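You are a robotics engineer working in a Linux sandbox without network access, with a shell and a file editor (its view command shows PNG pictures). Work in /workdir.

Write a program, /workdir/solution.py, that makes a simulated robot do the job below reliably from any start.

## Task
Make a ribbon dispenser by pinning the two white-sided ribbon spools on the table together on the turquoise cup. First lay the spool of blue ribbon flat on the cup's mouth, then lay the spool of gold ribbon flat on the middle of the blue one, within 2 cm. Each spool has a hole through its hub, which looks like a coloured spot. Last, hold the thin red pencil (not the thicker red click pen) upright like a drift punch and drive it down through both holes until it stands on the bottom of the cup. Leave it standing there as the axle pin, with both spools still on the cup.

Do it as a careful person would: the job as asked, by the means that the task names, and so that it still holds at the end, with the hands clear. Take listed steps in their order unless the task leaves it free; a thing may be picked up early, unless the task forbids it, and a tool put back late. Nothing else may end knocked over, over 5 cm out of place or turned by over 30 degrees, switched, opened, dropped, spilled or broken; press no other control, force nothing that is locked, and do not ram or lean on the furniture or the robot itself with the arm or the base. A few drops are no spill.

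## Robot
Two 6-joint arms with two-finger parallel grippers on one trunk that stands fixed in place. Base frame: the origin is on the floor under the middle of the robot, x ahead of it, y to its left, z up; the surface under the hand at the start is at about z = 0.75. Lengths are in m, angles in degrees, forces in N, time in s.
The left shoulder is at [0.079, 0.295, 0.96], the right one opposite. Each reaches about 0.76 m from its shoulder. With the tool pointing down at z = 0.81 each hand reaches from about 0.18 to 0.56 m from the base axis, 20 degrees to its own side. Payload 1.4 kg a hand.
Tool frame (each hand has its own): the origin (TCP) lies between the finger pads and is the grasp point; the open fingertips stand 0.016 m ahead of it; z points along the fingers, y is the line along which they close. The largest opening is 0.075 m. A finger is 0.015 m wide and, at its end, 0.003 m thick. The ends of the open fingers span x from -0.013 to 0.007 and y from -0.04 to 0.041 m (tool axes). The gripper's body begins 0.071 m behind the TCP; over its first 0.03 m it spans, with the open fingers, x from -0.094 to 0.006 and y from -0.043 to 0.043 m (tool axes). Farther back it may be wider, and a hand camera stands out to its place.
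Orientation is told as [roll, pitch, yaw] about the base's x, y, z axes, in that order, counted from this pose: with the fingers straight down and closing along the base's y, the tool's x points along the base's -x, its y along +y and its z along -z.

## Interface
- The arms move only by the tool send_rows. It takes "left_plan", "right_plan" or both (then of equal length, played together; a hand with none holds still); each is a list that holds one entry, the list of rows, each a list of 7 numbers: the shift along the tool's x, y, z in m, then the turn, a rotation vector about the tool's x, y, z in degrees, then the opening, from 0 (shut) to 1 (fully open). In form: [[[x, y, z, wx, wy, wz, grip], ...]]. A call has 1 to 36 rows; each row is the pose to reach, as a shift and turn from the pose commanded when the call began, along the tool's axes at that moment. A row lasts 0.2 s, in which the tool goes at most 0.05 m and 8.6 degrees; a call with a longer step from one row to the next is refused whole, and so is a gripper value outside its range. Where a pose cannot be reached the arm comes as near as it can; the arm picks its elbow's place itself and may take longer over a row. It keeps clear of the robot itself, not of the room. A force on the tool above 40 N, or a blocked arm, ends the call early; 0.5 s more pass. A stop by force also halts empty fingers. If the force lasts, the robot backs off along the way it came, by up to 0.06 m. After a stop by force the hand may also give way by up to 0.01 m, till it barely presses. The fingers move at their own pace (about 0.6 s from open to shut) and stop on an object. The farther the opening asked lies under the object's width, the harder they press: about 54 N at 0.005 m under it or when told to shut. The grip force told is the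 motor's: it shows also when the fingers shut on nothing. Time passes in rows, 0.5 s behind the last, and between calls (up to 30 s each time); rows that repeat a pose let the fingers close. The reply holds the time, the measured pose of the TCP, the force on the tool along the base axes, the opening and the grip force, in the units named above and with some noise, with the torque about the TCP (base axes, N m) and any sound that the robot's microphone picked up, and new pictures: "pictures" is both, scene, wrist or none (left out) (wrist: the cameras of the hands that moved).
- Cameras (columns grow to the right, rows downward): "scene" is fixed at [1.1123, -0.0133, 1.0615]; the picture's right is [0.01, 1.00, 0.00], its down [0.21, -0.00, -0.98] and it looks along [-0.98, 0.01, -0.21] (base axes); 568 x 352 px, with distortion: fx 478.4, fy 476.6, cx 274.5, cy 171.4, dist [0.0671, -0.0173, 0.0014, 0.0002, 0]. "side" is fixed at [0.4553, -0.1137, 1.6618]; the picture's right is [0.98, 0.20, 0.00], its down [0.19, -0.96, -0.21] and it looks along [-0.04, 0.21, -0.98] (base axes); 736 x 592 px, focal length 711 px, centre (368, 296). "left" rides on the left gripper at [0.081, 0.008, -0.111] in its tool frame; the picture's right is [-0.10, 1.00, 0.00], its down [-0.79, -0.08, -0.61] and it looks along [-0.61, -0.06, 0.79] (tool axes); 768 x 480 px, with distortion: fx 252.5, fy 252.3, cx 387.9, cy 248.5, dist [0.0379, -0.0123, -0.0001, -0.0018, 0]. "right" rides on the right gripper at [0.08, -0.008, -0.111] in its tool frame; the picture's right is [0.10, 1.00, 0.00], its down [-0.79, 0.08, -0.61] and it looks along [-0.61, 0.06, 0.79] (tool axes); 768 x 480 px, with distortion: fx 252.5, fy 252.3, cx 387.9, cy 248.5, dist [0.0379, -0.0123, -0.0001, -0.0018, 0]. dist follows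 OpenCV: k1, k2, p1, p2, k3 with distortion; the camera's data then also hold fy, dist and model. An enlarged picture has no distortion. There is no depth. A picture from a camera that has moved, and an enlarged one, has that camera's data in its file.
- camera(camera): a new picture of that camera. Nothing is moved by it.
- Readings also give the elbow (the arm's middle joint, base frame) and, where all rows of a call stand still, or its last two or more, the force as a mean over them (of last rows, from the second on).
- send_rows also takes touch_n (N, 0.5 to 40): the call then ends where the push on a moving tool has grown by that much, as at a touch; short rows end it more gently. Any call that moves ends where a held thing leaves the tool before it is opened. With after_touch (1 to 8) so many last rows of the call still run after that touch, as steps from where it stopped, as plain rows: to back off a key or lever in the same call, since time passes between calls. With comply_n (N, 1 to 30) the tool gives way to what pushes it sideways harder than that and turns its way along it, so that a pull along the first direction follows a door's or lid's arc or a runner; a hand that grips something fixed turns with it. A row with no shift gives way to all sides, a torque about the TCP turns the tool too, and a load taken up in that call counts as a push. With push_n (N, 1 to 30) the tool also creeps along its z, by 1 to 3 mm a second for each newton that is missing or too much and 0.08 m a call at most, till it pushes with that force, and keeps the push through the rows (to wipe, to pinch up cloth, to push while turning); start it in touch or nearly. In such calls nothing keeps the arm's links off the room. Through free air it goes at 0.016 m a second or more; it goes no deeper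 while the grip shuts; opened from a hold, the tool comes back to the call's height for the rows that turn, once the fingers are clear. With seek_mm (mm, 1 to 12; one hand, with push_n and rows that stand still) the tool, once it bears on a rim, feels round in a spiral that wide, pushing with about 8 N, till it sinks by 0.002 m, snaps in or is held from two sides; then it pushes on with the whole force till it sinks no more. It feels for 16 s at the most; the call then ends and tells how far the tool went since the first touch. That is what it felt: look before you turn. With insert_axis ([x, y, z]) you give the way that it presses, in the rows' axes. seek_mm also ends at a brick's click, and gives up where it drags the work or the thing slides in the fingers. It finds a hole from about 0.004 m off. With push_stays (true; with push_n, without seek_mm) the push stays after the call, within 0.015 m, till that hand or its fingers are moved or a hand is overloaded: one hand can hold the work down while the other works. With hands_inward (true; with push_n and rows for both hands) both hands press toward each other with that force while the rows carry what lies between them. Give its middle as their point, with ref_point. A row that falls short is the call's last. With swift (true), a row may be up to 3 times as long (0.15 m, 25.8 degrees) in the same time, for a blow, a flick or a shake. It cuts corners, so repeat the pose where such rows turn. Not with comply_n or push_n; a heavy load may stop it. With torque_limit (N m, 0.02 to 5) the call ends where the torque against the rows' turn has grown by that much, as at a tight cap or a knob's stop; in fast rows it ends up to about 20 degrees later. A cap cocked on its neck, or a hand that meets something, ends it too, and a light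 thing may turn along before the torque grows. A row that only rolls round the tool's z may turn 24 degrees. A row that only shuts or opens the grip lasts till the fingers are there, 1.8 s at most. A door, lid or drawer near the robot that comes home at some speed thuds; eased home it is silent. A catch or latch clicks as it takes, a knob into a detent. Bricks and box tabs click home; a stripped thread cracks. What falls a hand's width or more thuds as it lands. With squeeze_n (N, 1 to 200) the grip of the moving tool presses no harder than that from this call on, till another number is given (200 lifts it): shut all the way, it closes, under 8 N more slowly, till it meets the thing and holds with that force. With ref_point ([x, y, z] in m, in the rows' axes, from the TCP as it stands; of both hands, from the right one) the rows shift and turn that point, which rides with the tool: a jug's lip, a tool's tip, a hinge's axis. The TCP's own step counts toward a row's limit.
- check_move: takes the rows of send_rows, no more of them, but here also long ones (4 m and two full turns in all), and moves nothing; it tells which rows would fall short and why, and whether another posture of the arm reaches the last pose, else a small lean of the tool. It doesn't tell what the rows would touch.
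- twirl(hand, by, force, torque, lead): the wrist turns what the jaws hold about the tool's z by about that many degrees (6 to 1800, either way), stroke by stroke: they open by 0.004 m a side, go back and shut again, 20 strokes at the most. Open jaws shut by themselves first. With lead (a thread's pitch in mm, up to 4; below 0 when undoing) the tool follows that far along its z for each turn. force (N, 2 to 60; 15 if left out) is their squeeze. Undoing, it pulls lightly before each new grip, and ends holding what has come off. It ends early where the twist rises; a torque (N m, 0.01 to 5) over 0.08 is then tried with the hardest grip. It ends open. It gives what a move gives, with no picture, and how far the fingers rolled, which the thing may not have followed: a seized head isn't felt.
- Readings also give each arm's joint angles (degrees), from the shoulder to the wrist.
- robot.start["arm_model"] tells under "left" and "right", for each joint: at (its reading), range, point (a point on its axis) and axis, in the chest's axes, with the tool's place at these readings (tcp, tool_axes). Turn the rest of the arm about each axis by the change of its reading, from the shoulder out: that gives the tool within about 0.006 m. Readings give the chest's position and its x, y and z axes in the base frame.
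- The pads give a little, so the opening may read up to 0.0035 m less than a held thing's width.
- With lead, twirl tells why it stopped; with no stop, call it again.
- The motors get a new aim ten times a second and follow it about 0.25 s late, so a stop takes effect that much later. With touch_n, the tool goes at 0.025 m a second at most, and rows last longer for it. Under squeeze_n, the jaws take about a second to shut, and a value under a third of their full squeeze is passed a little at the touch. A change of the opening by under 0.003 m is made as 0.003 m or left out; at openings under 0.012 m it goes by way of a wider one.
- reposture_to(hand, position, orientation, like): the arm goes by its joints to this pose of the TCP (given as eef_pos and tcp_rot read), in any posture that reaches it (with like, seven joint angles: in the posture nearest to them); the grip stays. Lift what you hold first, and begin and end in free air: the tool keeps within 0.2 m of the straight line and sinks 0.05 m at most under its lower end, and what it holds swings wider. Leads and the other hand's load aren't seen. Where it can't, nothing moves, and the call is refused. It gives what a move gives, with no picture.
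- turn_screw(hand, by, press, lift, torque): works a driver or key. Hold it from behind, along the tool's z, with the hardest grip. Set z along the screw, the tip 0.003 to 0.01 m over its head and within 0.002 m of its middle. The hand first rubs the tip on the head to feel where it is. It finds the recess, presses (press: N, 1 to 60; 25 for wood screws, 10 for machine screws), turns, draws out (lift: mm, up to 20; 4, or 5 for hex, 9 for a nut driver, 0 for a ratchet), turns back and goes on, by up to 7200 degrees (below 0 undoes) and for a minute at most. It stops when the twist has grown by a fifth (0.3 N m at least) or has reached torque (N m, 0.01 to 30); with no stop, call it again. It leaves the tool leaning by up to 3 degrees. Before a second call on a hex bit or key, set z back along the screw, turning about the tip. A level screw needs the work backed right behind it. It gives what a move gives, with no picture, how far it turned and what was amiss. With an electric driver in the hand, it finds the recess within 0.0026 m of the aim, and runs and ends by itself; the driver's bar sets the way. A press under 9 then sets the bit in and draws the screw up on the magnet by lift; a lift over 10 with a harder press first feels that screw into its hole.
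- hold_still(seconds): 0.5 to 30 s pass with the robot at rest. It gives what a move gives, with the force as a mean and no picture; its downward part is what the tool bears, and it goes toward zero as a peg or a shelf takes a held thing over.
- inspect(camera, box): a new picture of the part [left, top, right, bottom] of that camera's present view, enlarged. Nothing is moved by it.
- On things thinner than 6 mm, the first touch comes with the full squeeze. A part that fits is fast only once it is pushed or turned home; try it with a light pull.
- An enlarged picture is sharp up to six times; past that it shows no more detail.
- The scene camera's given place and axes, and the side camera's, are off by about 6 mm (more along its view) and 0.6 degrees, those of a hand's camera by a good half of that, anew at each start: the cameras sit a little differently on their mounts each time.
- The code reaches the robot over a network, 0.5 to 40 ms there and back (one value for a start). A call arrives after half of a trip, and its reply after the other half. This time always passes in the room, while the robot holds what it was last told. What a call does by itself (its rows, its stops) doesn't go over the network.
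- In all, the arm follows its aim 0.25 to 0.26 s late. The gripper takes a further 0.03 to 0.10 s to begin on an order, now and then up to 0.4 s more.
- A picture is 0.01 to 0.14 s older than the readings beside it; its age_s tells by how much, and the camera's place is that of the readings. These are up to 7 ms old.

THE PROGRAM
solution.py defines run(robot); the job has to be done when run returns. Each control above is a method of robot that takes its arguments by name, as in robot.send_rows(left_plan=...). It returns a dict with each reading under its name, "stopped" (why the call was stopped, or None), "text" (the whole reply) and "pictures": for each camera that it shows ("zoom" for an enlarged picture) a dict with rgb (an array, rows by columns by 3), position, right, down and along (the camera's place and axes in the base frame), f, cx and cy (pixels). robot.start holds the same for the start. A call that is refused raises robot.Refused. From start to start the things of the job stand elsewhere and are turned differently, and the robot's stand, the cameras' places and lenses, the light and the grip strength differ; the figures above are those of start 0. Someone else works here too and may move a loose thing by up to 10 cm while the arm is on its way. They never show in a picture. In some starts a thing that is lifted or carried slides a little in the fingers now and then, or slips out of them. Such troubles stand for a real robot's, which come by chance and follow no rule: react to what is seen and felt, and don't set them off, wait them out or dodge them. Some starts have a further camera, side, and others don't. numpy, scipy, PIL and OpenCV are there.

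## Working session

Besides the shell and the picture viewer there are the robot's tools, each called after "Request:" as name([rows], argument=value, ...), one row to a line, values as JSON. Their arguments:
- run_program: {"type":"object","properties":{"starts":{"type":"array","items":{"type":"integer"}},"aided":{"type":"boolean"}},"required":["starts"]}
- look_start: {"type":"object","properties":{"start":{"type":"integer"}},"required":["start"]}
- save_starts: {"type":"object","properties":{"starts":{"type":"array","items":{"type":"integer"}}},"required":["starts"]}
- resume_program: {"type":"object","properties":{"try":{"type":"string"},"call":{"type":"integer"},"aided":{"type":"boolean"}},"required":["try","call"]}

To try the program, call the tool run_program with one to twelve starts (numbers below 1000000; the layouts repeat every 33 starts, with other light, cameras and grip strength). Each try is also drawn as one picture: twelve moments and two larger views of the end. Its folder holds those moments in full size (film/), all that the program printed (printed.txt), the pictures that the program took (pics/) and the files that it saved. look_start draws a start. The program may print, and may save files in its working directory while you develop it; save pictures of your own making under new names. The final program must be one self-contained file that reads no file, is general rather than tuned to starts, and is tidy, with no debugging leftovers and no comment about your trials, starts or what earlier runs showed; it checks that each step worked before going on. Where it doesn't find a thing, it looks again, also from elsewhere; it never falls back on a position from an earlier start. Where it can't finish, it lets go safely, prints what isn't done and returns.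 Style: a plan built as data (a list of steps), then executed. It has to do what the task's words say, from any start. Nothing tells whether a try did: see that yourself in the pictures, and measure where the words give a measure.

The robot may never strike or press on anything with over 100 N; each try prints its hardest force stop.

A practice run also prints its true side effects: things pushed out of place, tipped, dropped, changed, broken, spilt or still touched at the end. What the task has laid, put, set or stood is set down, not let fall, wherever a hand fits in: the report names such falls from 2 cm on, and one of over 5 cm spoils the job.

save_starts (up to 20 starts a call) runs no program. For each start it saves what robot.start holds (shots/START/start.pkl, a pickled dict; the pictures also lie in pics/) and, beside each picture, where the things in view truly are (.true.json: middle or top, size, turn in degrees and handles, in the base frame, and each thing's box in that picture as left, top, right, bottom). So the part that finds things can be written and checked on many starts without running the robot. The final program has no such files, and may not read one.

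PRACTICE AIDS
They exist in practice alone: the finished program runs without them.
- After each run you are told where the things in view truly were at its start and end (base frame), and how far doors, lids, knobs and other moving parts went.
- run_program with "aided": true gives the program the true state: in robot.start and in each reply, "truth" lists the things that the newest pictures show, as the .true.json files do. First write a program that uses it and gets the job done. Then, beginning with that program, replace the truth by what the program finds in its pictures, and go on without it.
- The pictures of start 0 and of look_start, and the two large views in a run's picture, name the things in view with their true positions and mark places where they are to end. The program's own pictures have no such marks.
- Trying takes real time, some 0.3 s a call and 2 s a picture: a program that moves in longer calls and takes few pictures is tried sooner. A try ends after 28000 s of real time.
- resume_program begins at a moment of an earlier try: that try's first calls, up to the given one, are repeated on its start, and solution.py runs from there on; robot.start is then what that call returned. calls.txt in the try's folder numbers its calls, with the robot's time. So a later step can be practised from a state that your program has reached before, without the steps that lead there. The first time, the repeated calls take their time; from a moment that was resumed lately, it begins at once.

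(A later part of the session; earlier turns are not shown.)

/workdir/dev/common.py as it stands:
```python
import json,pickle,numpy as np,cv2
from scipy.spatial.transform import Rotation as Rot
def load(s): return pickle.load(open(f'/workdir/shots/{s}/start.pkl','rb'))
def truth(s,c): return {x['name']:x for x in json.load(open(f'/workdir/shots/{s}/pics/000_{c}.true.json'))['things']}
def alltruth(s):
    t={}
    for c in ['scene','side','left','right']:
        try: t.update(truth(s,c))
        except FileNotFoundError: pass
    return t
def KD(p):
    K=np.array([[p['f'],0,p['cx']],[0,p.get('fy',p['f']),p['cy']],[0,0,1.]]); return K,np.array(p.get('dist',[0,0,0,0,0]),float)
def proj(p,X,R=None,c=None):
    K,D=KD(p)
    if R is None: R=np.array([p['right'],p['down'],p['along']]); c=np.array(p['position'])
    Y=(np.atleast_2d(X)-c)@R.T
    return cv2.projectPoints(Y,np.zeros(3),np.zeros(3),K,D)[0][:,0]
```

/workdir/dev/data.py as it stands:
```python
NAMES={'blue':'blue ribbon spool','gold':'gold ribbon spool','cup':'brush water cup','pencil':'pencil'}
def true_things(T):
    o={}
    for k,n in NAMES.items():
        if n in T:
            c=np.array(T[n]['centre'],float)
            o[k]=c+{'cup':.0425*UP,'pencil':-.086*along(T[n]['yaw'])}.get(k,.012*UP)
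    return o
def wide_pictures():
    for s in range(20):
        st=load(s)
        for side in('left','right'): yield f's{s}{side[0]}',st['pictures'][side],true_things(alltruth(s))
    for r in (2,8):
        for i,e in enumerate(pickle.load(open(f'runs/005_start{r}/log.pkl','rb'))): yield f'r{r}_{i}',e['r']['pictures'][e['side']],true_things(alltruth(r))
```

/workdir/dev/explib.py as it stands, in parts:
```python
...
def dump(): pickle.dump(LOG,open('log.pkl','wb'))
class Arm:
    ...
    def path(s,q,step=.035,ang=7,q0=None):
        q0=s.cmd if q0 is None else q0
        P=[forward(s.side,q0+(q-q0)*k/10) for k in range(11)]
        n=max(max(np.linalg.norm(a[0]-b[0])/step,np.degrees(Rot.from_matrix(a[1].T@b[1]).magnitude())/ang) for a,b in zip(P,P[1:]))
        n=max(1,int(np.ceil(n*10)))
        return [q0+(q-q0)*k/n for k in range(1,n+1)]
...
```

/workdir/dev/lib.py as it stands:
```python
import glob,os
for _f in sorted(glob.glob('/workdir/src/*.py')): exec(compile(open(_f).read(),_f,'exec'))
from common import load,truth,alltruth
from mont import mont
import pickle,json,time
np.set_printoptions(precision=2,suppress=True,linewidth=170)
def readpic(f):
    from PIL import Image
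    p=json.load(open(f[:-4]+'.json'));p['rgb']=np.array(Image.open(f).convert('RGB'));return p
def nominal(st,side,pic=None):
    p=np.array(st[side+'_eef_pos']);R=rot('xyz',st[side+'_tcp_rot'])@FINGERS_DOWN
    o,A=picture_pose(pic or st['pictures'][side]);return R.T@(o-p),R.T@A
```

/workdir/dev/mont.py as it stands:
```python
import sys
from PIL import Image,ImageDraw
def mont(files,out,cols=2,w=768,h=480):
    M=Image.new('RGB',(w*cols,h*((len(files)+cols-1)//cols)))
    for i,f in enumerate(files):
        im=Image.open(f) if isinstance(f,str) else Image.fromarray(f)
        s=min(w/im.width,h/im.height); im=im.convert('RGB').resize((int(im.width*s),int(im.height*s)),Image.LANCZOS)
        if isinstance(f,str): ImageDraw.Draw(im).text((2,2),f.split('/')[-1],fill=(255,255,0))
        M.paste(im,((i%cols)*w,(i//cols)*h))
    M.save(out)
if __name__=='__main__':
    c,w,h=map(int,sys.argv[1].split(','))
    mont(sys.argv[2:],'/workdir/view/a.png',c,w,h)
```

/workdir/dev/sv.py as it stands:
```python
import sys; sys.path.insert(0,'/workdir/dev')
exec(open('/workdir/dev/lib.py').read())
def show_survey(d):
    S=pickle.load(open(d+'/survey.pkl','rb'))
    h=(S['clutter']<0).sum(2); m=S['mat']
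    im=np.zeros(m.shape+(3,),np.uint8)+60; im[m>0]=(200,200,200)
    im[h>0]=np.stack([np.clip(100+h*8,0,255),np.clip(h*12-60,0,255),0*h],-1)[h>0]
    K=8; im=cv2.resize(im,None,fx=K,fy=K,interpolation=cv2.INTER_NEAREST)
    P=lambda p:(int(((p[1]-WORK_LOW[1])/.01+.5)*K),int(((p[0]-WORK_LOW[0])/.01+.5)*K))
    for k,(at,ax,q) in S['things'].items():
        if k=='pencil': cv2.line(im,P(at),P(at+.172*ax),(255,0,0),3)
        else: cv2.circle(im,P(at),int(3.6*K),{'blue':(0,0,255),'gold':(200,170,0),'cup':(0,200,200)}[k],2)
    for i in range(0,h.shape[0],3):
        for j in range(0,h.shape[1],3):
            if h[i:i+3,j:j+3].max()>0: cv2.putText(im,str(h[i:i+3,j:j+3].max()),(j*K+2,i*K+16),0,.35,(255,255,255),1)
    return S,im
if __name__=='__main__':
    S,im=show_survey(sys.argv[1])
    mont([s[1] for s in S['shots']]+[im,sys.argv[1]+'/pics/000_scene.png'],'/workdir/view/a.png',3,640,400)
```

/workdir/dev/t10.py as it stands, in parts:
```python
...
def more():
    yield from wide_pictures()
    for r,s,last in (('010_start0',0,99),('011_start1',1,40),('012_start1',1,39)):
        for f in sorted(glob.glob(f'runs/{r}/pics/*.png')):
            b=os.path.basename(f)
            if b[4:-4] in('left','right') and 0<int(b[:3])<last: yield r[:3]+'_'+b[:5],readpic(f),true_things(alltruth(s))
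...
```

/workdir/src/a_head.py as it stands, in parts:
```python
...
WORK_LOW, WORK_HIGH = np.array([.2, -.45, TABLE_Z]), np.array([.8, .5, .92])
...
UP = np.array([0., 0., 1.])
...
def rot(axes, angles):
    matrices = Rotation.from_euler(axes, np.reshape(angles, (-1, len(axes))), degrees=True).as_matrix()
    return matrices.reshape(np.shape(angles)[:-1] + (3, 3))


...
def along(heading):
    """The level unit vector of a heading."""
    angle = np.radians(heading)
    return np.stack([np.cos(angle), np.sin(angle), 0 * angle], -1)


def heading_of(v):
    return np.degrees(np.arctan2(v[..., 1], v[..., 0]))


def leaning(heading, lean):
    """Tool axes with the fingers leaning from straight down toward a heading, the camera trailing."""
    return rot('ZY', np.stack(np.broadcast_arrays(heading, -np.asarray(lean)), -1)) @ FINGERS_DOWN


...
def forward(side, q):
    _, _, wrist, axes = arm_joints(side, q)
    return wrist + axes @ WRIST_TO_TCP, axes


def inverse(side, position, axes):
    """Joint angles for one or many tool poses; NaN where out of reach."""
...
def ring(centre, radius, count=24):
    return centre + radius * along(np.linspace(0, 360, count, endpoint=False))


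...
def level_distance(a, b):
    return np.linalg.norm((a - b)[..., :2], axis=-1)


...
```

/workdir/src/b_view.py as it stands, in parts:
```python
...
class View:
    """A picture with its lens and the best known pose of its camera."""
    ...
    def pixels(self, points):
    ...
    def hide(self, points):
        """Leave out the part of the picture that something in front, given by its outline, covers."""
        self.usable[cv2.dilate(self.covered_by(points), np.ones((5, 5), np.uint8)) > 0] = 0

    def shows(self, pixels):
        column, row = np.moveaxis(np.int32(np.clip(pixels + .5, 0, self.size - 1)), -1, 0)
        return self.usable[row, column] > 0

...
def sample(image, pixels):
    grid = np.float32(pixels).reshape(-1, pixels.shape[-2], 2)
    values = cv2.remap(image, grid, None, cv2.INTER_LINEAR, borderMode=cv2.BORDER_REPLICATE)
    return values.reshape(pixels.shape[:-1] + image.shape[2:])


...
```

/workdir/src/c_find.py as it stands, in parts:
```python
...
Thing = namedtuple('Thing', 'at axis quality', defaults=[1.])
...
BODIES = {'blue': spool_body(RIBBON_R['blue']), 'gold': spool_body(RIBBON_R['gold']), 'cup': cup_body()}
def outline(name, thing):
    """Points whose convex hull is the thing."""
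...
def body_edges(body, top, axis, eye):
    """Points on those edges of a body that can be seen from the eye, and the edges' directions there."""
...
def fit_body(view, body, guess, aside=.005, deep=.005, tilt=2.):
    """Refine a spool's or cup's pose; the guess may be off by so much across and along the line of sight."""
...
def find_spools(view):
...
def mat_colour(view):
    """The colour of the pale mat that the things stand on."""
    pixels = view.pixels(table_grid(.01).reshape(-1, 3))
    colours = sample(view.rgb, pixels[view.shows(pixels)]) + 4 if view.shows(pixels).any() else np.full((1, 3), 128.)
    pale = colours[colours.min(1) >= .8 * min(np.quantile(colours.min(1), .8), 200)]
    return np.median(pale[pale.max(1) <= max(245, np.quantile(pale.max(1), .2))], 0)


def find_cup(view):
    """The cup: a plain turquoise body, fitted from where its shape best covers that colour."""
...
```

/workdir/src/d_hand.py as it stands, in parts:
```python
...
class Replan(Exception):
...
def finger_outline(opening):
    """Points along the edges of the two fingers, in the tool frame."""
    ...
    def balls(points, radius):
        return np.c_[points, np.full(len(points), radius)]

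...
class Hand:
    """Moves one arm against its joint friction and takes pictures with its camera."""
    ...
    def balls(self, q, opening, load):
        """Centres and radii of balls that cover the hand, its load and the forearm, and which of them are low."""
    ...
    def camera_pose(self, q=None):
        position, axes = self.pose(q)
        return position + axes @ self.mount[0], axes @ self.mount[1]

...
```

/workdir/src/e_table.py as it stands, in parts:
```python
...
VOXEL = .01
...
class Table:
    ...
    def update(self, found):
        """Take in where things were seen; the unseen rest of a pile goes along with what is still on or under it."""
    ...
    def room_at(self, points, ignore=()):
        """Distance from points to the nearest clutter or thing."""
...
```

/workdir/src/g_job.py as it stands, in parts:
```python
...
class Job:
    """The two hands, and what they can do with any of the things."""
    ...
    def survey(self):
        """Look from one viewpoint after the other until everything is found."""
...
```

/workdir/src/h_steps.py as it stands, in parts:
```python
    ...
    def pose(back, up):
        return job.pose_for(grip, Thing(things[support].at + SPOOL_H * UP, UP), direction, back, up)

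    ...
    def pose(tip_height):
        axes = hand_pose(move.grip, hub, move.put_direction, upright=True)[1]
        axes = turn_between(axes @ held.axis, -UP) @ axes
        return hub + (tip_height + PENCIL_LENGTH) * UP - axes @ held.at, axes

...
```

Request:
run_program(starts=[2], aided=true)

```text
start 2: the program ran to its end; ended at 12 s after 110 calls; force stops 0; side effects: none; picture: runs/015_start2/film.png
truly, at the start (base frame, m): blue ribbon spool middle [0.354, 0.016, 0.768], turned 89.0 degrees; brush water cup middle [0.45, 0.0, 0.799], turned -90.0 degrees; gold ribbon spool middle [0.543, 0.125, 0.768], turned -146.0 degrees; pencil middle [0.451, -0.12, 0.76], turned -90.0 degrees; water cup top [0.45, 0.0, 0.76], turned -90.0 degrees; purple tasselled tag middle [0.41, 0.305, 0.832], turned -90.0 degrees; blue album back cover middle [0.457, 0.268, 0.814], turned to 0.0 degrees (shut 0.0, open 120.0); pocket album page middle [0.411, 0.3, 0.807], turned to 0.0 degrees (shut 0.0, open 120.0); winter mini album middle [0.416, 0.333, 0.821], turned -90.0 degrees; pale blue album page middle [0.444, 0.297, 0.813], turned to 0.0 degrees (shut 0.0, open 120.0); lilac vellum scrap middle [0.336, 0.293, 0.756], its own corners [[0.315, 0.313, 0.756], [0.329, 0.284, 0.756], [0.355, 0.267, 0.756], [0.344, 0.307, 0.756]], 100% lying open; teal album cover middle [0.38, 0.342, 0.818], turned to -0.0 degrees (shut 0.0, open 150.0); thick yarn strands middle [0.461, 0.345, 0.848], turned to -0.0 degrees (shut 0.0, open 170.0); silver yarn wrap middle [0.48, 0.339, 0.86], turned to 0.0 degrees (shut 0.0, open 170.0); long yarn tassel middle [0.481, 0.333, 0.83], turned to -0.0 degrees (shut 0.0, open 190.0); upper yarn knot middle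 [0.49, 0.356, 0.86], turned to 0.0 degrees (shut 0.0, open 190.0)
truly, at the end (base frame, m): blue ribbon spool middle [0.354, 0.016, 0.768], turned 89.0 degrees; brush water cup middle [0.45, 0.0, 0.799], turned -90.0 degrees; gold ribbon spool middle [0.543, 0.125, 0.768], turned -146.0 degrees; pencil middle [0.451, -0.12, 0.76], turned -90.0 degrees; water cup top [0.45, 0.0, 0.76], turned -90.0 degrees; teal album cover middle [0.38, 0.342, 0.818], turned to -0.0 degrees (shut 0.0, open 150.0); thick yarn strands middle [0.461, 0.345, 0.848], turned to -0.0 degrees (shut 0.0, open 170.0); silver yarn wrap middle [0.48, 0.339, 0.86], turned to 0.0 degrees (shut 0.0, open 170.0); purple tasselled tag middle [0.41, 0.305, 0.832], turned -90.0 degrees; winter mini album middle [0.416, 0.333, 0.821], turned -90.0 degrees; upper yarn knot middle [0.49, 0.356, 0.86], turned to 0.0 degrees (shut 0.0, open 190.0); round album tag middle [0.406, 0.379, 0.802], turned to 0.0 degrees (shut 0.0, open 150.0); pocket album page middle [0.411, 0.3, 0.807], turned to 0.0 degrees (shut 0.0, open 120.0); long yarn tassel middle [0.481, 0.333, 0.83], turned to -0.0 degrees (shut 0.0, open 190.0); pale blue album page middle [0.444, 0.297, 0.813], turned to 0.0 degrees (shut 0.0, open 120.0); sheer ribbon end middle [0.509, 0.366, 0.835], its own corners [[0.508, 0.364, 0.856], [0.52, 0.371, 0.818], [0.509, 0.367, 0.815], [0.498, 0.362, 0.852]], 20% lying open
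truly, parts that move: blue album back cover turns from 0 (shut) to 120 (open) degrees: 0 at the start, 0 to 0 on the way, 0 at the end; pocket album page turns from 0 (shut) to 120 (open) degrees: 0 at the start, 0 to 0 on the way, 0 at the end; pale blue album page turns from 0 (shut) to 120 (open) degrees: 0 at the start, 0 to 0 on the way, 0 at the end; teal album cover turns from 0 (shut) to 150 (open) degrees: -0 at the start, -0 to -0 on the way, -0 at the end; thick yarn strands turns from 0 (shut) to 170 (open) degrees: -0 at the start, -0 to -0 on the way, -0 at the end; silver yarn wrap turns from 0 (shut) to 170 (open) degrees: 0 at the start, 0 to 0 on the way, 0 at the end; long yarn tassel turns from 0 (shut) to 190 (open) degrees: -0 at the start, -0 to -0 on the way, -0 at the end; upper yarn knot turns from 0 (shut) to 190 (open) degrees: 0 at the start, 0 to 0 on the way, 0 at the end
.125, 0.768], 'size': [0.072, 0.072, 0.024], 'yaw': -146.0, 'tilt': 0, 'foot_top_z': [0.756, 0.78]}, {'name': 'pencil', 'centre': [0.451, -0.12, 0.76], 'size': [0.172, 0.008, 0.008], 'yaw': -90.0, 'tilt': 9, 'foot_top_z': [0.755, 0.764]}, {'name': 'water cup', 'top': [0.45, 0.0, 0.76], 'size': [0.038, 0.038], 'yaw': -90.0}, {'name': 'teal album cover', 'centre': [0.38, 0.342, 0.818], 'handles': [[0.338, 0.335, 0.856]], 'moves': 'turns', 'axis': [0.0, 0.0, -1.0], 'pivot': [0.464, 0.336, 0.816], 'now': -0.0, 'shut_open': [0.0, 150.0]}, {'name': 'thick yarn strands', 'centre': [0.461, 0.345, 0.848], 'moves': 'turns', 'axis': [0.0, 0.0, 1.0], 'pivot': [0.464, 0.336, 0.816], 'now': -0.0, 'shut_open': [0.0, 170.0]}, {'name': 'silver yarn wrap', 'centre': [0.48, 0.339, 0.86], 'moves': 'turns', 'axis': [0.0, 0.0, 1.0], 'pivot': [0.464, 0.336, 0.816], 'now': 0.0, 'shut_open': [0.0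, 170.0]}, {'name': 'purple tasselled tag', 'centre': [0.41, 0.305, 0.832], 'size': [0.047, 0.044, 0.124], 'yaw': -90.0, 'tilt': 1, 'foot_top_z': [0.769, 0.895]}, {'name': 'winter mini album', 'centre': [0.416, 0.333, 0.821], 'size': [0.071, 0.158, 0.13], 'yaw': -90.0, 'tilt': 0, 'foot_top_z': [0.756, 0.886]}, {'name': 'upper yarn knot', 'centre': [0.49, 0.356, 0.86], 'moves': 'turns', 'axis': [0.0, 0.0, -1.0], 'pivot': [0.464, 0.336, 0.816], 'now': 0.0, 'shut_open': [0.0, 190.0]}, {'name': 'round album tag', 'centre': [0.406, 0.379, 0.802], 'handles': [[0.416, 0.356, 0.862]], 'moves': 'turns', 'axis': [0.0, 0.0, -1.0], 'pivot': [0.464, 0.336, 0.816], 'now': 0.0, 'shut_open': [0.0, 150.0]}, {'name': 'pocket album page', 'centre': [0.411, 0.3, 0.807], 'handles': [[0.379, 0.265, 0.826]], 'moves': 'turns', 'axis': [0.0, 0.0, 1.0], 'pivot': [0.464, 0.336, 0.816], 'now': 0.0, 'shut_open': [0.0, 120.0]}, {'name': 'long yarn tassel', 'centre': [0.481, 0.333, 0.83], 'moves': 'turns', 'axis': [0.0, 0.0, -1.0], 'pivot': [0.464, 0.336, 0.816], 'now': -0.0, 'shut_open': [0.0, 190.0]}, {'name': 'pale blue album page', 'centre': [0.444, 0.297, 0.813], 'handles': [[0.424, 0.254, 0.826]], 'moves': 'turns', 'axis': [0.0, 0.0, 1.0], 'pivot': [0.464, 0.336, 0.816], 'now': 0.0, 'shut_open': [0.0, 120.0]}, {'name': 'sheer ribbon end', 'centre': [0.509, 0.366, 0.835], 'corners': [[0.52, 0.371, 0.818], [0.52, 0.371, 0.818], [0.498, 0.362, 0.852], [0.498, 0.362, 0.852]], 'top_z': 0.856, 'own_corners': [[0.508, 0.364, 0.856], [0.52, 0.371, 0.818], [0.509, 0.367, 0.815], [0.498, 0.362, 0.852]], 'lies_open': 0.2}]}
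```

```bash
cd /workdir; head -c 900 runs/015_start2/printed.txt; echo; python - <<'E'
import pickle,numpy as np
o=pickle.load(open('/workdir/runs/015_start2/probe.pkl','rb'))
print(o[0][3].keys())
for h,l,P,r in o[:30:5]+o[-3:]: print(h,l,P[0],len(P),r['text'][:420])
E
```

```text
time_s: 11.7
left_eef_pos: [0.3294, 0.3592, 1.0205]
left_tcp_rot: [0.3, -19.9, 0.0]
left_force: [2.9, -0.5, 1.3]
left_ft_torque: [0.07, 0.02, 0.06]
left_finger_gap: 0.075
left_grasp_force: 0.1
left_joint angles: [-13.0, -7.1, 0.0, 101.8, 65.8, 85.9, -12.2]
left_elbow: [0.0481, 0.2971, 1.2221]
right_eef_pos: [0.3092, 0.0079, 0.8149]
right_tcp_rot: [-0.4, -32.3, 0.2]
right_force: [-0.3, 2.0, 0.3]
right_ft_torque: [-0.04, 0.01, -0.07]
right_finger_gap: 0.075
right_grasp_force: 0.0
right_joint angles: [57.4, 26.6, 0.0, 112.8, 22.1, 116.9, 52.8]
right_elbow: [0.1349, -0.1831, 1.1959]
right hand out of reach, approached as far as the arm can: row 14 (row 14: the arm would meet the robot's body; short by 0.011 m and 0.0 degrees)
right joints allow a turn about the tool's z of: [60.0, -180.0]
chest position: [0.0, -0.0001, 0.96]
chest axes: [[1.0, 0.0, 0.0], [0.0, 1.0, 0.0], [0.0, 0.0, 1.0]]
{'s
dict_keys(['stopped', 'text', 'every row is in reach', 'truth'])
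0 0 [ 0.42  -0.15   0.777] 21 every row is in reach
0 0 [0.32 0.12 0.83] 11 every row is in reach
0 20 [0.42  0.01  0.777] 21 right hand would fall short: row 14, 15, 16, 17, 18, 19, 20, 21 (row 14: the arm would meet the robot's body; short by 0.011 m and 0.0 degrees; no clear posture reaches the last pose from here; it does with the tool turned by [-10.0, 11.0, -4.0] degrees about the base axes)
0 20 [ 0.42 -0.15  0.9 ] 21 every row is in reach
0 32 [0.42  0.12  0.777] 21 right hand would fall short: row 12, 13, 14, 15, 16, 17, 18, 19, 20, 21 (row 12: the arm would meet the robot's body; short by 0.006 m and 0.0 degrees; no clear posture reaches the last pose from here; it does with the tool turned by [0.0, 30.0, 0.0] degrees about the base axes)
0 32 [0.42 0.01 0.9 ] 21 every row is in reach
80 44 [ 0.42 -0.15  0.9 ] 21 every row is in reach
80 44 [0.42 0.01 0.9 ] 21 every row is in reach
80 44 [0.42 0.12 0.9 ] 21 every row is in reach
```

```bash
cd /workdir; cat > dev/t12.py <<'E'
import sys,re; sys.path.insert(0,'/workdir/dev')
exec(open('/workdir/dev/lib.py').read())
np.set_printoptions(precision=3)
o=pickle.load(open('/workdir/runs/015_start2/probe.pkl','rb'))
class R: pass
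r=R(); r.start=load(2); hand=Hand(r,'right')
for h,l,P,r in o:
    m=re.search(r'fall short: row (\d+).*?\(row \d+: (.*?); short by ([\d.]+)',r['text'])
    if m:
        i=int(m[1])-1; p=P[i]+[float(m[3]),0,0]; A=leaning(h,l); q=inverse('right',p,A)
        c,rad,low=hand.balls(q,.075,None); k=(c[:-3,0]-rad[:-3]).argmin()
        print(h,l,P[i],m[2][-12:],m[3],'cam',p+A@[.087,0,-.119],'rear',c[k],rad[k])
E
python dev/t12.py
```

```text
0 20 [ 0.29  -0.15   0.777] robot's body 0.011 cam [ 0.179 -0.15   0.859] rear [ 0.179 -0.158  0.859] 0.018
0 20 [0.29  0.01  0.777] robot's body 0.011 cam [0.179 0.01  0.859] rear [0.179 0.002 0.859] 0.018
0 20 [0.29  0.12  0.777] robot's body 0.012 cam [0.18  0.12  0.859] rear [0.18  0.112 0.859] 0.018
0 32 [ 0.31  -0.15   0.777] robot's body 0.006 cam [ 0.179 -0.15   0.832] rear [ 0.193 -0.203  1.091] 0.042
0 32 [0.31  0.01  0.777] robot's body 0.006 cam [0.179 0.01  0.832] rear [0.179 0.002 0.832] 0.018
0 32 [0.31  0.12  0.777] robot's body 0.006 cam [0.179 0.12  0.832] rear [0.179 0.112 0.832] 0.018
0 44 [ 0.31  -0.15   0.777] robot's body 0.012 cam [ 0.177 -0.15   0.802] rear [ 0.172 -0.205  1.078] 0.042
0 44 [0.31  0.01  0.777] robot's body 0.012 cam [0.177 0.01  0.802] rear [ 0.189 -0.075  1.07 ] 0.042
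0 44 [0.31  0.12  0.777] robot's body 0.013 cam [0.178 0.12  0.802] rear [0.196 0.018 1.051] 0.042
0 44 [ 0.31 -0.15  0.83] robot's body 0.012 cam [ 0.177 -0.15   0.855] rear [ 0.152 -0.223  1.113] 0.042
0 44 [0.31 0.01 0.83] robot's body 0.012 cam [0.177 0.01  0.855] rear [ 0.182 -0.087  1.109] 0.042
0 44 [0.31 0.12 0.83] robot's body 0.013 cam [0.178 0.12  0.855] rear [0.193 0.011 1.091] 0.042
40 20 [ 0.26  -0.15   0.777] robot's body 0.01 cam [ 0.176 -0.229  0.859] rear [ 0.188 -0.209  1.099] 0.042
40 20 [0.26  0.01  0.777] robot's body 0.01 cam [ 0.176 -0.069  0.859] rear [ 0.171 -0.063  0.859] 0.018
40 20 [0.26  0.12  0.777] robot's body 0.01 cam [0.176 0.041 0.859] rear [0.171 0.047 0.859] 0.018
40 32 [ 0.27  -0.15   0.777] robot's body 0.01 cam [ 0.175 -0.238  0.832] rear [ 0.166 -0.231  1.091] 0.042
40 32 [0.27  0.01  0.777] robot's body 0.01 cam [ 0.175 -0.078  0.832] rear [ 0.185 -0.108  1.083] 0.042
40 32 [0.27  0.12  0.777] robot's body 0.01 cam [0.175 0.032 0.832] rear [ 0.192 -0.018  1.068] 0.042
40 44 [ 0.28  -0.15   0.777] robot's body 0.006 cam [ 0.175 -0.243  0.802] rear [ 0.151 -0.246  1.077] 0.042
40 44 [0.28  0.01  0.777] robot's body 0.006 cam [ 0.175 -0.083  0.802] rear [ 0.168 -0.128  1.069] 0.042
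40 44 [0.28  0.12  0.777] robot's body 0.006 cam [0.175 0.027 0.802] rear [ 0.175 -0.041  1.057] 0.042
40 44 [ 0.28 -0.15  0.83] robot's body 0.006 cam [ 0.175 -0.243  0.855] rear [ 0.119 -0.265  1.108] 0.042
40 44 [0.28 0.01 0.83] robot's body 0.006 cam [ 0.175 -0.083  0.855] rear [ 0.158 -0.145  1.108] 0.042
40 44 [0.28 0.12 0.83] robot's body 0.006 cam [0.175 0.027 0.855] rear [ 0.17  -0.052  1.097] 0.042
40 44 [ 0.22 -0.15  0.9 ] robot's body 0.005 cam [ 0.114 -0.243  0.925] rear [ 0.052 -0.308  1.124] 0.042
80 0 [ 0.22  -0.15   0.777] robot's body 0.008 cam [ 0.213 -0.236  0.896] rear [ 0.192 -0.154  1.095] 0.042
80 0 [0.22  0.01  0.777] robot's body 0.008 cam [ 0.213 -0.076  0.896] rear [ 0.199 -0.02   1.076] 0.042
80 0 [0.22  0.12  0.777] robot's body 0.008 cam [0.213 0.034 0.896] rear [0.201 0.072 1.044] 0.042
80 20 [ 0.22  -0.15   0.777] robot's body 0.011 cam [ 0.21  -0.271  0.859] rear [ 0.166 -0.215  1.101] 0.042
80 20 [0.22  0.01  0.777] robot's body 0.011 cam [ 0.21  -0.111  0.859] rear [ 0.181 -0.088  1.09 ] 0.042
80 20 [0.22  0.12  0.777] robot's body 0.011 cam [ 0.21  -0.001  0.859] rear [0.186 0.003 1.072] 0.042
80 32 [ 0.22  -0.15   0.777] robot's body 0.013 cam [ 0.209 -0.285  0.832] rear [ 0.154 -0.242  1.095] 0.042
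80 32 [0.22  0.01  0.777] robot's body 0.013 cam [ 0.209 -0.125  0.832] rear [ 0.172 -0.123  1.085] 0.042
80 32 [0.22  0.12  0.777] robot's body 0.013 cam [ 0.209 -0.015  0.832] rear [ 0.178 -0.034  1.072] 0.042
80 44 [ 0.23  -0.15   0.777] robot's body 0.005 cam [ 0.21  -0.293  0.802] rear [ 0.151 -0.262  1.085] 0.042
80 44 [0.23  0.01  0.777] robot's body 0.004 cam [ 0.209 -0.133  0.802] rear [ 0.165 -0.15   1.073] 0.042
80 44 [0.23  0.12  0.777] robot's body 0.004 cam [ 0.209 -0.023  0.802] rear [ 0.171 -0.065  1.061] 0.042
80 44 [ 0.22 -0.15  0.83] robot's body 0.007 cam [ 0.202 -0.293  0.855] rear [ 0.111 -0.277  1.112] 0.042
80 44 [0.22 0.01 0.83] robot's body 0.007 cam [ 0.202 -0.133  0.855] rear [ 0.147 -0.17   1.11 ] 0.042
80 44 [0.22 0.12 0.83] robot's body 0.007 cam [ 0.202 -0.023  0.855] rear [ 0.16  -0.078  1.101] 0.042
```

```bash
cd /workdir; cat > dev/rel.py <<'E'
import re,sys,glob,numpy as np
np.set_printoptions(precision=1,suppress=True,linewidth=170)
def vec(s): return np.array([float(x) for x in re.split(r'[ ,]+',s.strip())])
for f in sys.argv[1:]:
    L=open(f+'/trace.txt').read().split('\n'); put=0
    for i,l in enumerate(L):
        if 'MOVE ' in l and 'put' in l: put=float(l.split()[-1])
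        if 'let go' in l:
            b=[x for x in L[max(0,i-3):i] if 'HELD' in x]; a=[x for x in L[i:i+7] if 'measure' in x]
            if not b or not a or b[-1].count('TRUE')<2: continue
            c,s=np.cos(np.radians(put)),np.sin(np.radians(put));R=np.array([[c,s,0],[-s,c,0],[0,0,1]])
            def rel(l):
                m=[vec(x) for x in re.findall(r'(?:HELD|blue|gold|cup) \[([^\]]*)\] tilt',l)]; t=[vec(x) for x in re.findall(r'TRUE \w+ \[([^\]]*)\]',l)]
                return R@(m[0]-m[1]-[0,0,24]),R@(t[0]-t[1]-[0,0,54 if 'cup' in l else 24])
            print(f[5:],b[-1].split()[4],'before meas',*rel(b[-1]),'after',*rel(a[0]),re.search(r'gap (\S+)',b[-1])[1])
E
python dev/rel.py runs/013_start1 runs/014_start[0345]
```

```text
013_start1 blue before meas [-0.1  0.8  0.6] [-1.7  1.   1. ] after [-1.8  0.7  0.7] [-1.7  1.   0. ] 0.069
013_start1 gold before meas [ 0.4 -1.1  0. ] [-1.5 -1.3  1. ] after [-1.6 -0.9 -0.1] [-1.5 -1.3  0. ] 0.0656
014_start0 blue before meas [-0.2  0.1 -1. ] [-4.2 -0.4  1. ] after [-3.7 -0.5  0. ] [-4.2 -0.4  0. ] 0.0688
014_start0 gold before meas [ 0.6 -0.8 -1. ] [-1.7 -1.   1. ] after [-1.8 -0.7 -0.6] [-1.7 -1.   0. ] 0.0691
014_start3 blue before meas [0.4 1.  0.9] [-3.5  1.   2. ] after [-3.8  1.1  0.6] [-4.9  1.1  0. ] 0.0677
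014_start3 gold before meas [ 1.  -0.3  0.4] [ 0.6 -0.8  0. ] after [ 1.1 -1.2  0.2] [ 1.3 -1.5  0. ] 0.0662
014_start4 blue before meas [ 0.3 -0.4  0.5] [-0.9 -0.5  1. ] after [-0.5 -0.6  0.7] [-0.9 -0.5  0. ] 0.0652
014_start4 gold before meas [-0.2  0.1  1.6] [-2.2 -0.1  3. ] after [-2.4  0.5  0.3] [-1.9  1.2  0. ] 0.0677
014_start4 gold before meas [ 0.3 -0.7  1.3] [-2.2 -0.1  2. ] after [-1.5 -0.6 -0.5] [-2.2 -0.1  0. ] 0.0644
014_start5 blue before meas [ 1.6 -1.3 -0.2] [-0.8 -0.6  1. ] after [-0.9 -1.1  0.7] [-1.5 -1.3  0. ] 0.0692
014_start5 gold before meas [ 1.3 -0.3 -0.2] [-0.6 -0.8  0. ] after [-1.2  0.9  0.1] [-0.8  0.6  0. ] 0.0684
```

```bash
cd /workdir; cat > dev/logs.py <<'E'
import sys; sys.path.insert(0,'/workdir/dev')
exec(open('/workdir/dev/lib.py').read())
def entries(d):
    """log entries of a dev run, each with its picture file and calibrated view"""
    L=pickle.load(open(d+'/log.pkl','rb')); files=[f for f in sorted(glob.glob(d+'/pics/*.png')) if not os.path.basename(f).startswith('000')]
    J=[json.load(open(f[:-4]+'.json')) for f in files]; k=0
    for e in L:
        while np.linalg.norm(np.subtract(J[k]['position'],e['position']))>2e-4 or ('zoom' in files[k])!=e['zoom']: k+=1
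        e['file']=files[k];k+=1
        e['pose']=forward(e['side'],e['q']+e['offset']); p,A=e['pose']; e['cam']=(p+A@e['mount'][0],A@e['mount'][1])
        yield e
def true_top(e,k):
    t=e['truth'][k]; c=np.array(t['centre'])
    return c+{'cup':.0425*UP,'pencil':-.086*along(t['yaw'])}.get(k,.012*UP)
def overlay(view,items,rgb=None):
    im=np.uint8(np.clip(view.rgb if rgb is None else rgb,0,255)).copy()
    for name,t,col in items:
        for p in view.pixels(body_edges(BODIES[name],t.at,t.axis,view.origin)[0]): cv2.circle(im,(int(p[0]*8+.5),int(p[1]*8+.5)),8,col,-1,cv2.LINE_AA,3)
    return im
E
cat > dev/t13.py <<'E'
exec(open('/workdir/dev/logs.py').read())
ims=[]
for d in ('runs/014_start0','runs/014_start3'):
    E=[e for e in entries(d) if e['zoom'] and e['load'] and e['load'][0]=='blue']
    for e in (E[0],E[-1]):
        v=View(readpic(e['file']),e['cam']); p,A=e['pose']; at,ax,_=e['load'][1]
        f=fit_body(v,BODIES['blue'],Thing(p+A@at,A@ax),.004,.007,1.5)
        ims.append(overlay(v,[('blue',f,(255,0,0))])); print(f)
mont(ims,'view/a.png',2,768,480)
E
python dev/t13.py
```

```text
Thing(at=array([0.49, 0.03, 0.9 ]), axis=array([-0.  , -0.01,  1.  ]), quality=np.float32(0.6375819))
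Thing(at=array([0.49, 0.02, 0.86]), axis=array([0.02, 0.03, 1.  ]), quality=np.float32(0.6361982))
Thing(at=array([ 0.46, -0.05,  0.9 ]), axis=array([-0.01,  0.01,  1.  ]), quality=np.float32(0.5557642))
Thing(at=array([ 0.46, -0.05,  0.87]), axis=array([0.  , 0.01, 1.  ]), quality=np.float32(0.56259495))
```

View /workdir/view/a.png

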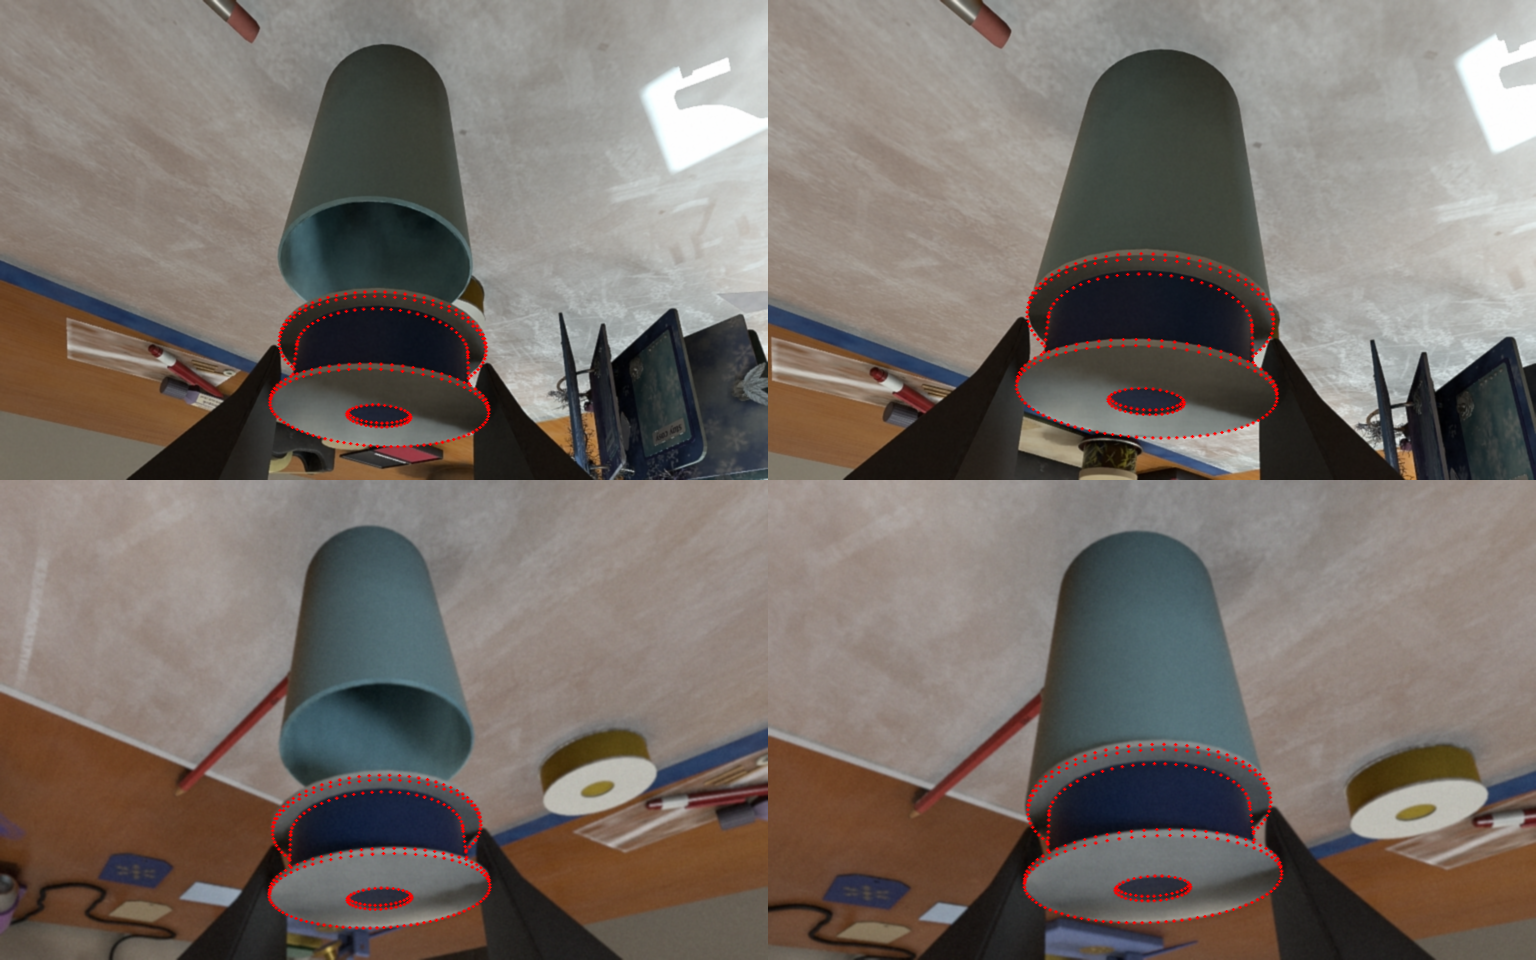

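```bash
cd /workdir; cat > dev/t14.py <<'E'
exec(open('/workdir/dev/logs.py').read())
np.set_printoptions(precision=1)
R={}
for d in ['runs/013_start1']+glob.glob('runs/014_start[0345]'):
    for e in entries(d):
        if not(e['zoom'] and e['load'] and e['load'][0]!='pencil'): continue
        n=e['load'][0]; sup={'blue':'cup','gold':'blue'}[n]
        if level_distance(true_top(e,n),true_top(e,sup))>.015: continue
        p,A=e['pose']; at,ax,_=e['load'][1]; pic=readpic(e['file']); h=heading_of(A[:,2]); Rm=rot('Z',[h])
        for mode in (None,0,.002,.005):
            v=View(pic,e['cam'])
            if mode is not None:
                for part in finger_outline(e['gap']-mode): v.hide(p+part@A.T)
            f=fit_body(v,BODIES[n],Thing(p+A@at,A@ax),.004,.007,1.5); v.hide(outline(n,f))
            s=fit_body(v,BODIES[sup],Thing(*e['things'][sup]),.004,.007,1.5)
            R.setdefault((n,mode),[]).append(np.r_[((f.at-s.at)-(true_top(e,n)-true_top(e,sup)))@Rm*1e3,f.quality*10])
for k,v in R.items(): print(k,len(v),np.mean(v,0),np.std(v,0))
E
python dev/t14.py
```

```text
('blue', None) 17 [ 2.7  0.1 -0.2  6.1] [1.5 0.4 0.5 0.4]
('blue', 0) 17 [1.3 0.1 0.3 6.5] [0.9 0.5 0.4 0.4]
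('blue', 0.002) 17 [0.9 0.2 0.5 6.6] [0.3 0.5 0.3 0.4]
('blue', 0.005) 17 [0.9 0.2 0.5 6.7] [0.4 0.4 0.3 0.4]
('gold', None) 18 [ 1.7  0.1 -0.7  6.6] [0.7 0.6 0.6 0.2]
('gold', 0) 18 [ 0.5  0.1 -0.4  6.9] [0.9 0.6 0.5 0.3]
('gold', 0.002) 18 [ 0.5  0.  -0.4  6.9] [0.9 0.6 0.6 0.3]
('gold', 0.005) 18 [ 0.4  0.1 -0.3  6.9] [0.8 0.5 0.4 0.3]
```

```bash
cd /workdir; cat > dev/t15.py <<'E'
__name__='x';exec(open('/workdir/dev/sv.py').read());exec(open('/workdir/dev/data.py').read())
ims=[]
for d in sorted(glob.glob('runs/014_start*')):
    S,im=show_survey(d); T=alltruth(int(d.split('start')[1])%33); K=8
    P=lambda p:(int(((p[1]-WORK_LOW[1])/.01+.5)*K),int(((p[0]-WORK_LOW[0])/.01+.5)*K))
    for n,v in T.items():
        if 'handles' in v and 'album' in n:
            p=np.array(v['pivot']);h=np.array(v['handles'][0]); cv2.line(im,P(p),P(p+(h-p)*1.08),(0,160,0),1)
    ims.append(im)
mont(ims,'view/a.png',3,660,420)
E=[]
for s in range(20):
    st=load(s); T=true_things(alltruth(s)); v=View(st['pictures']['scene']); f=find_cup(v); g=find_spools(v)
    print(s,'cup',((f['cup'].at-T['cup'])*1e3).round(),'%.2f'%f['cup'].quality if f else None) if f else print(s,'none')
E
python dev/t15.py | paste - - 
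```

```text
0 cup [19. -4. -3.] 0.85	1 cup [ 6. -4. -0.] 0.80
2 cup [-0.  3. -5.] 0.84	3 cup [ 9. -3. -3.] 0.88
4 cup [14.  2. -6.] 0.88	5 cup [10.  6.  5.] 0.86
6 cup [ 2. -1. -2.] 0.83	7 none
8 cup [ -9. -11.   6.] 0.87	9 cup [ 2. -4.  1.] 0.83
10 none	11 cup [ -5. -11.  -1.] 0.80
12 none	13 cup [ 3.  1. -5.] 0.87
14 cup [-2.  4.  1.] 0.81	15 cup [10. -9.  3.] 0.82
16 cup [-5.  5.  8.] 0.85	17 cup [ -0. -12.   1.] 0.82
18 cup [-4. -6. 10.] 0.85	19 cup [ -8.   5. -12.] 0.85
```

View /workdir/view/a.png

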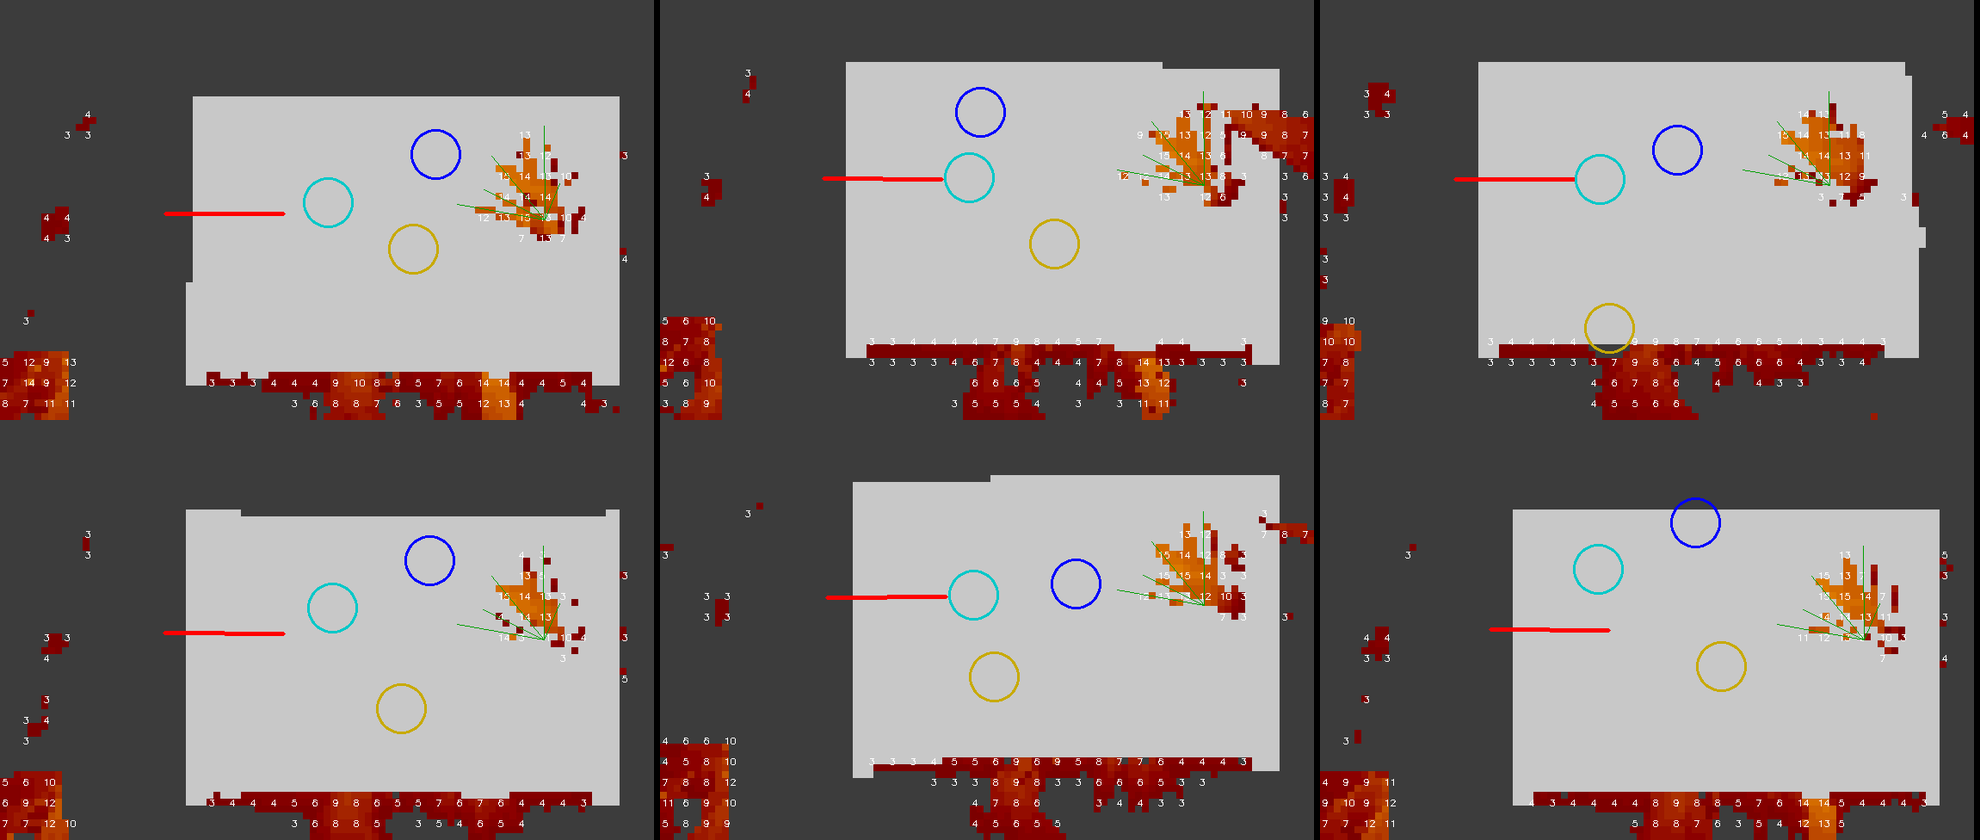

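```bash
cd /workdir; cat > dev/t16.py <<'E'
__name__='x';exec(open('/workdir/dev/sv.py').read());exec(open('/workdir/dev/data.py').read())
class R: pass
def carve(self, views, TOL=.007,STOL=.016):
        free, taken = np.zeros((2, *self.voxels.shape[:3]), int)
        pale = np.zeros(self.mat.shape, bool)
        for view, doubt in views:
            red, green, blue = np.moveaxis(np.log((view.rgb + 4) / mat_colour(view)), -1, 0)
            like_mat = (green > -.65) & (np.abs(red - blue) < .22)
            bare = like_mat | ((red > -1.1) & (red - blue > .3))
            for name, thing in self.things.items():
                view.hide(np.concatenate([outline(name, thing) + shift for shift in ring(0, doubt, 6)]))
            odd = np.uint8(~bare) & view.usable
            _, labels, stats, _ = cv2.connectedComponentsWithStats(odd)
            odd &= stats[labels, cv2.CC_STAT_AREA] > 150
            pixels = view.pixels(self.voxels)
            margin = doubt * view.focal[0] / np.maximum((self.voxels - view.origin) @ view.axes[:, 2], .02)
            to_odd, to_hidden = (sample(cv2.distanceTransform(mask, cv2.DIST_L2, 3), pixels) for mask in (1 - odd, view.usable))
            free += np.minimum(to_odd, to_hidden) > margin
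            taken += (to_odd <= margin) & view.shows(pixels)
            pale |= view.shows(pixels[:, :, 0]) & (sample(np.float32(like_mat), pixels[:, :, 0]) > .5)
        solid = (taken >= 2) & (free == 0)
        solid[:, :, :3] = solid[:, :, 3:4]
        solid &= np.cumsum(~solid, 2) < 3
        solid = np.logical_or.accumulate(solid[:, :, ::-1], 2)[:, :, ::-1]
        return solid,pale
ims=[]
for d in sorted(glob.glob('runs/014_start*')):
    s=int(d.split('start')[1]); S=pickle.load(open(d+'/survey.pkl','rb')); T=alltruth(s%33); K=8
    r=R(); r.start=load(s); job=Job(r); H={h.side:h for h in job.hands}
    for k,(o,m) in S['hands'].items(): H[k].offset,H[k].mount=o,m
    job.things.update({k:Thing(*v) for k,v in S['things'].items()})
    views=[]
    for side,rgb,q in S['shots']:
        v=View(dict(S['lens'][side],rgb=rgb),H[side].camera_pose(q)); v.rgb=np.float32(rgb); p,A=H[side].pose(q)
        for part in [*finger_outline(.072),np.array([(x, y, -.066) for x in (-.4, .006) for y in (-.07, .07)])]: v.hide(p+part@A.T)
        views.append((v,.007))
    views.append((View(r.start['pictures']['scene']),.018))
    solid,pale=carve(job.table,views)
    D=(distance_transform_edt(~solid)-.5)*VOXEL
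    S['clutter']=D; pickle.dump(S,open('/tmp/survey.pkl','wb')); _,im=show_survey('/tmp'); job.table.to_clutter=D; job.things.clear()
    P=lambda p:(int(((p[1]-WORK_LOW[1])/.01+.5)*K),int(((p[0]-WORK_LOW[0])/.01+.5)*K)); out=[]
    for n,v in T.items():
        if 'handles' in v and 'album' in n and 'tag' not in n:
            p=np.array(v['pivot']);h=np.array(v['handles'][0]); e=p+(h-p)*1.08; cv2.line(im,P(p),P(e),(0,160,0),1)
            out.append([job.table.room_at(np.r_[e[:2],z][None])[0]*1e3 for z in (.8,.87)])
    print(s,np.round(out).ravel())
    ims.append(im)
mont(ims,'view/a.png',3,660,420)
E
python dev/t16.py
```

```text
0 [18. 18.  3.  3. -4. -4.  6.  6.]
2 [ 4.  9.  3.  3.  4.  4. 17. 18.]
3 [ 9. 10. 35. 35. 13. 25. 17. 18.]
4 [ 3. 13. 18. 19. 26. 26. 16. 16.]
5 [ 6.  7.  3.  3. -4. -4.  9. 10.]
6 [ 9.  9.  9. 10. 16. 16. -2. -2.]
```

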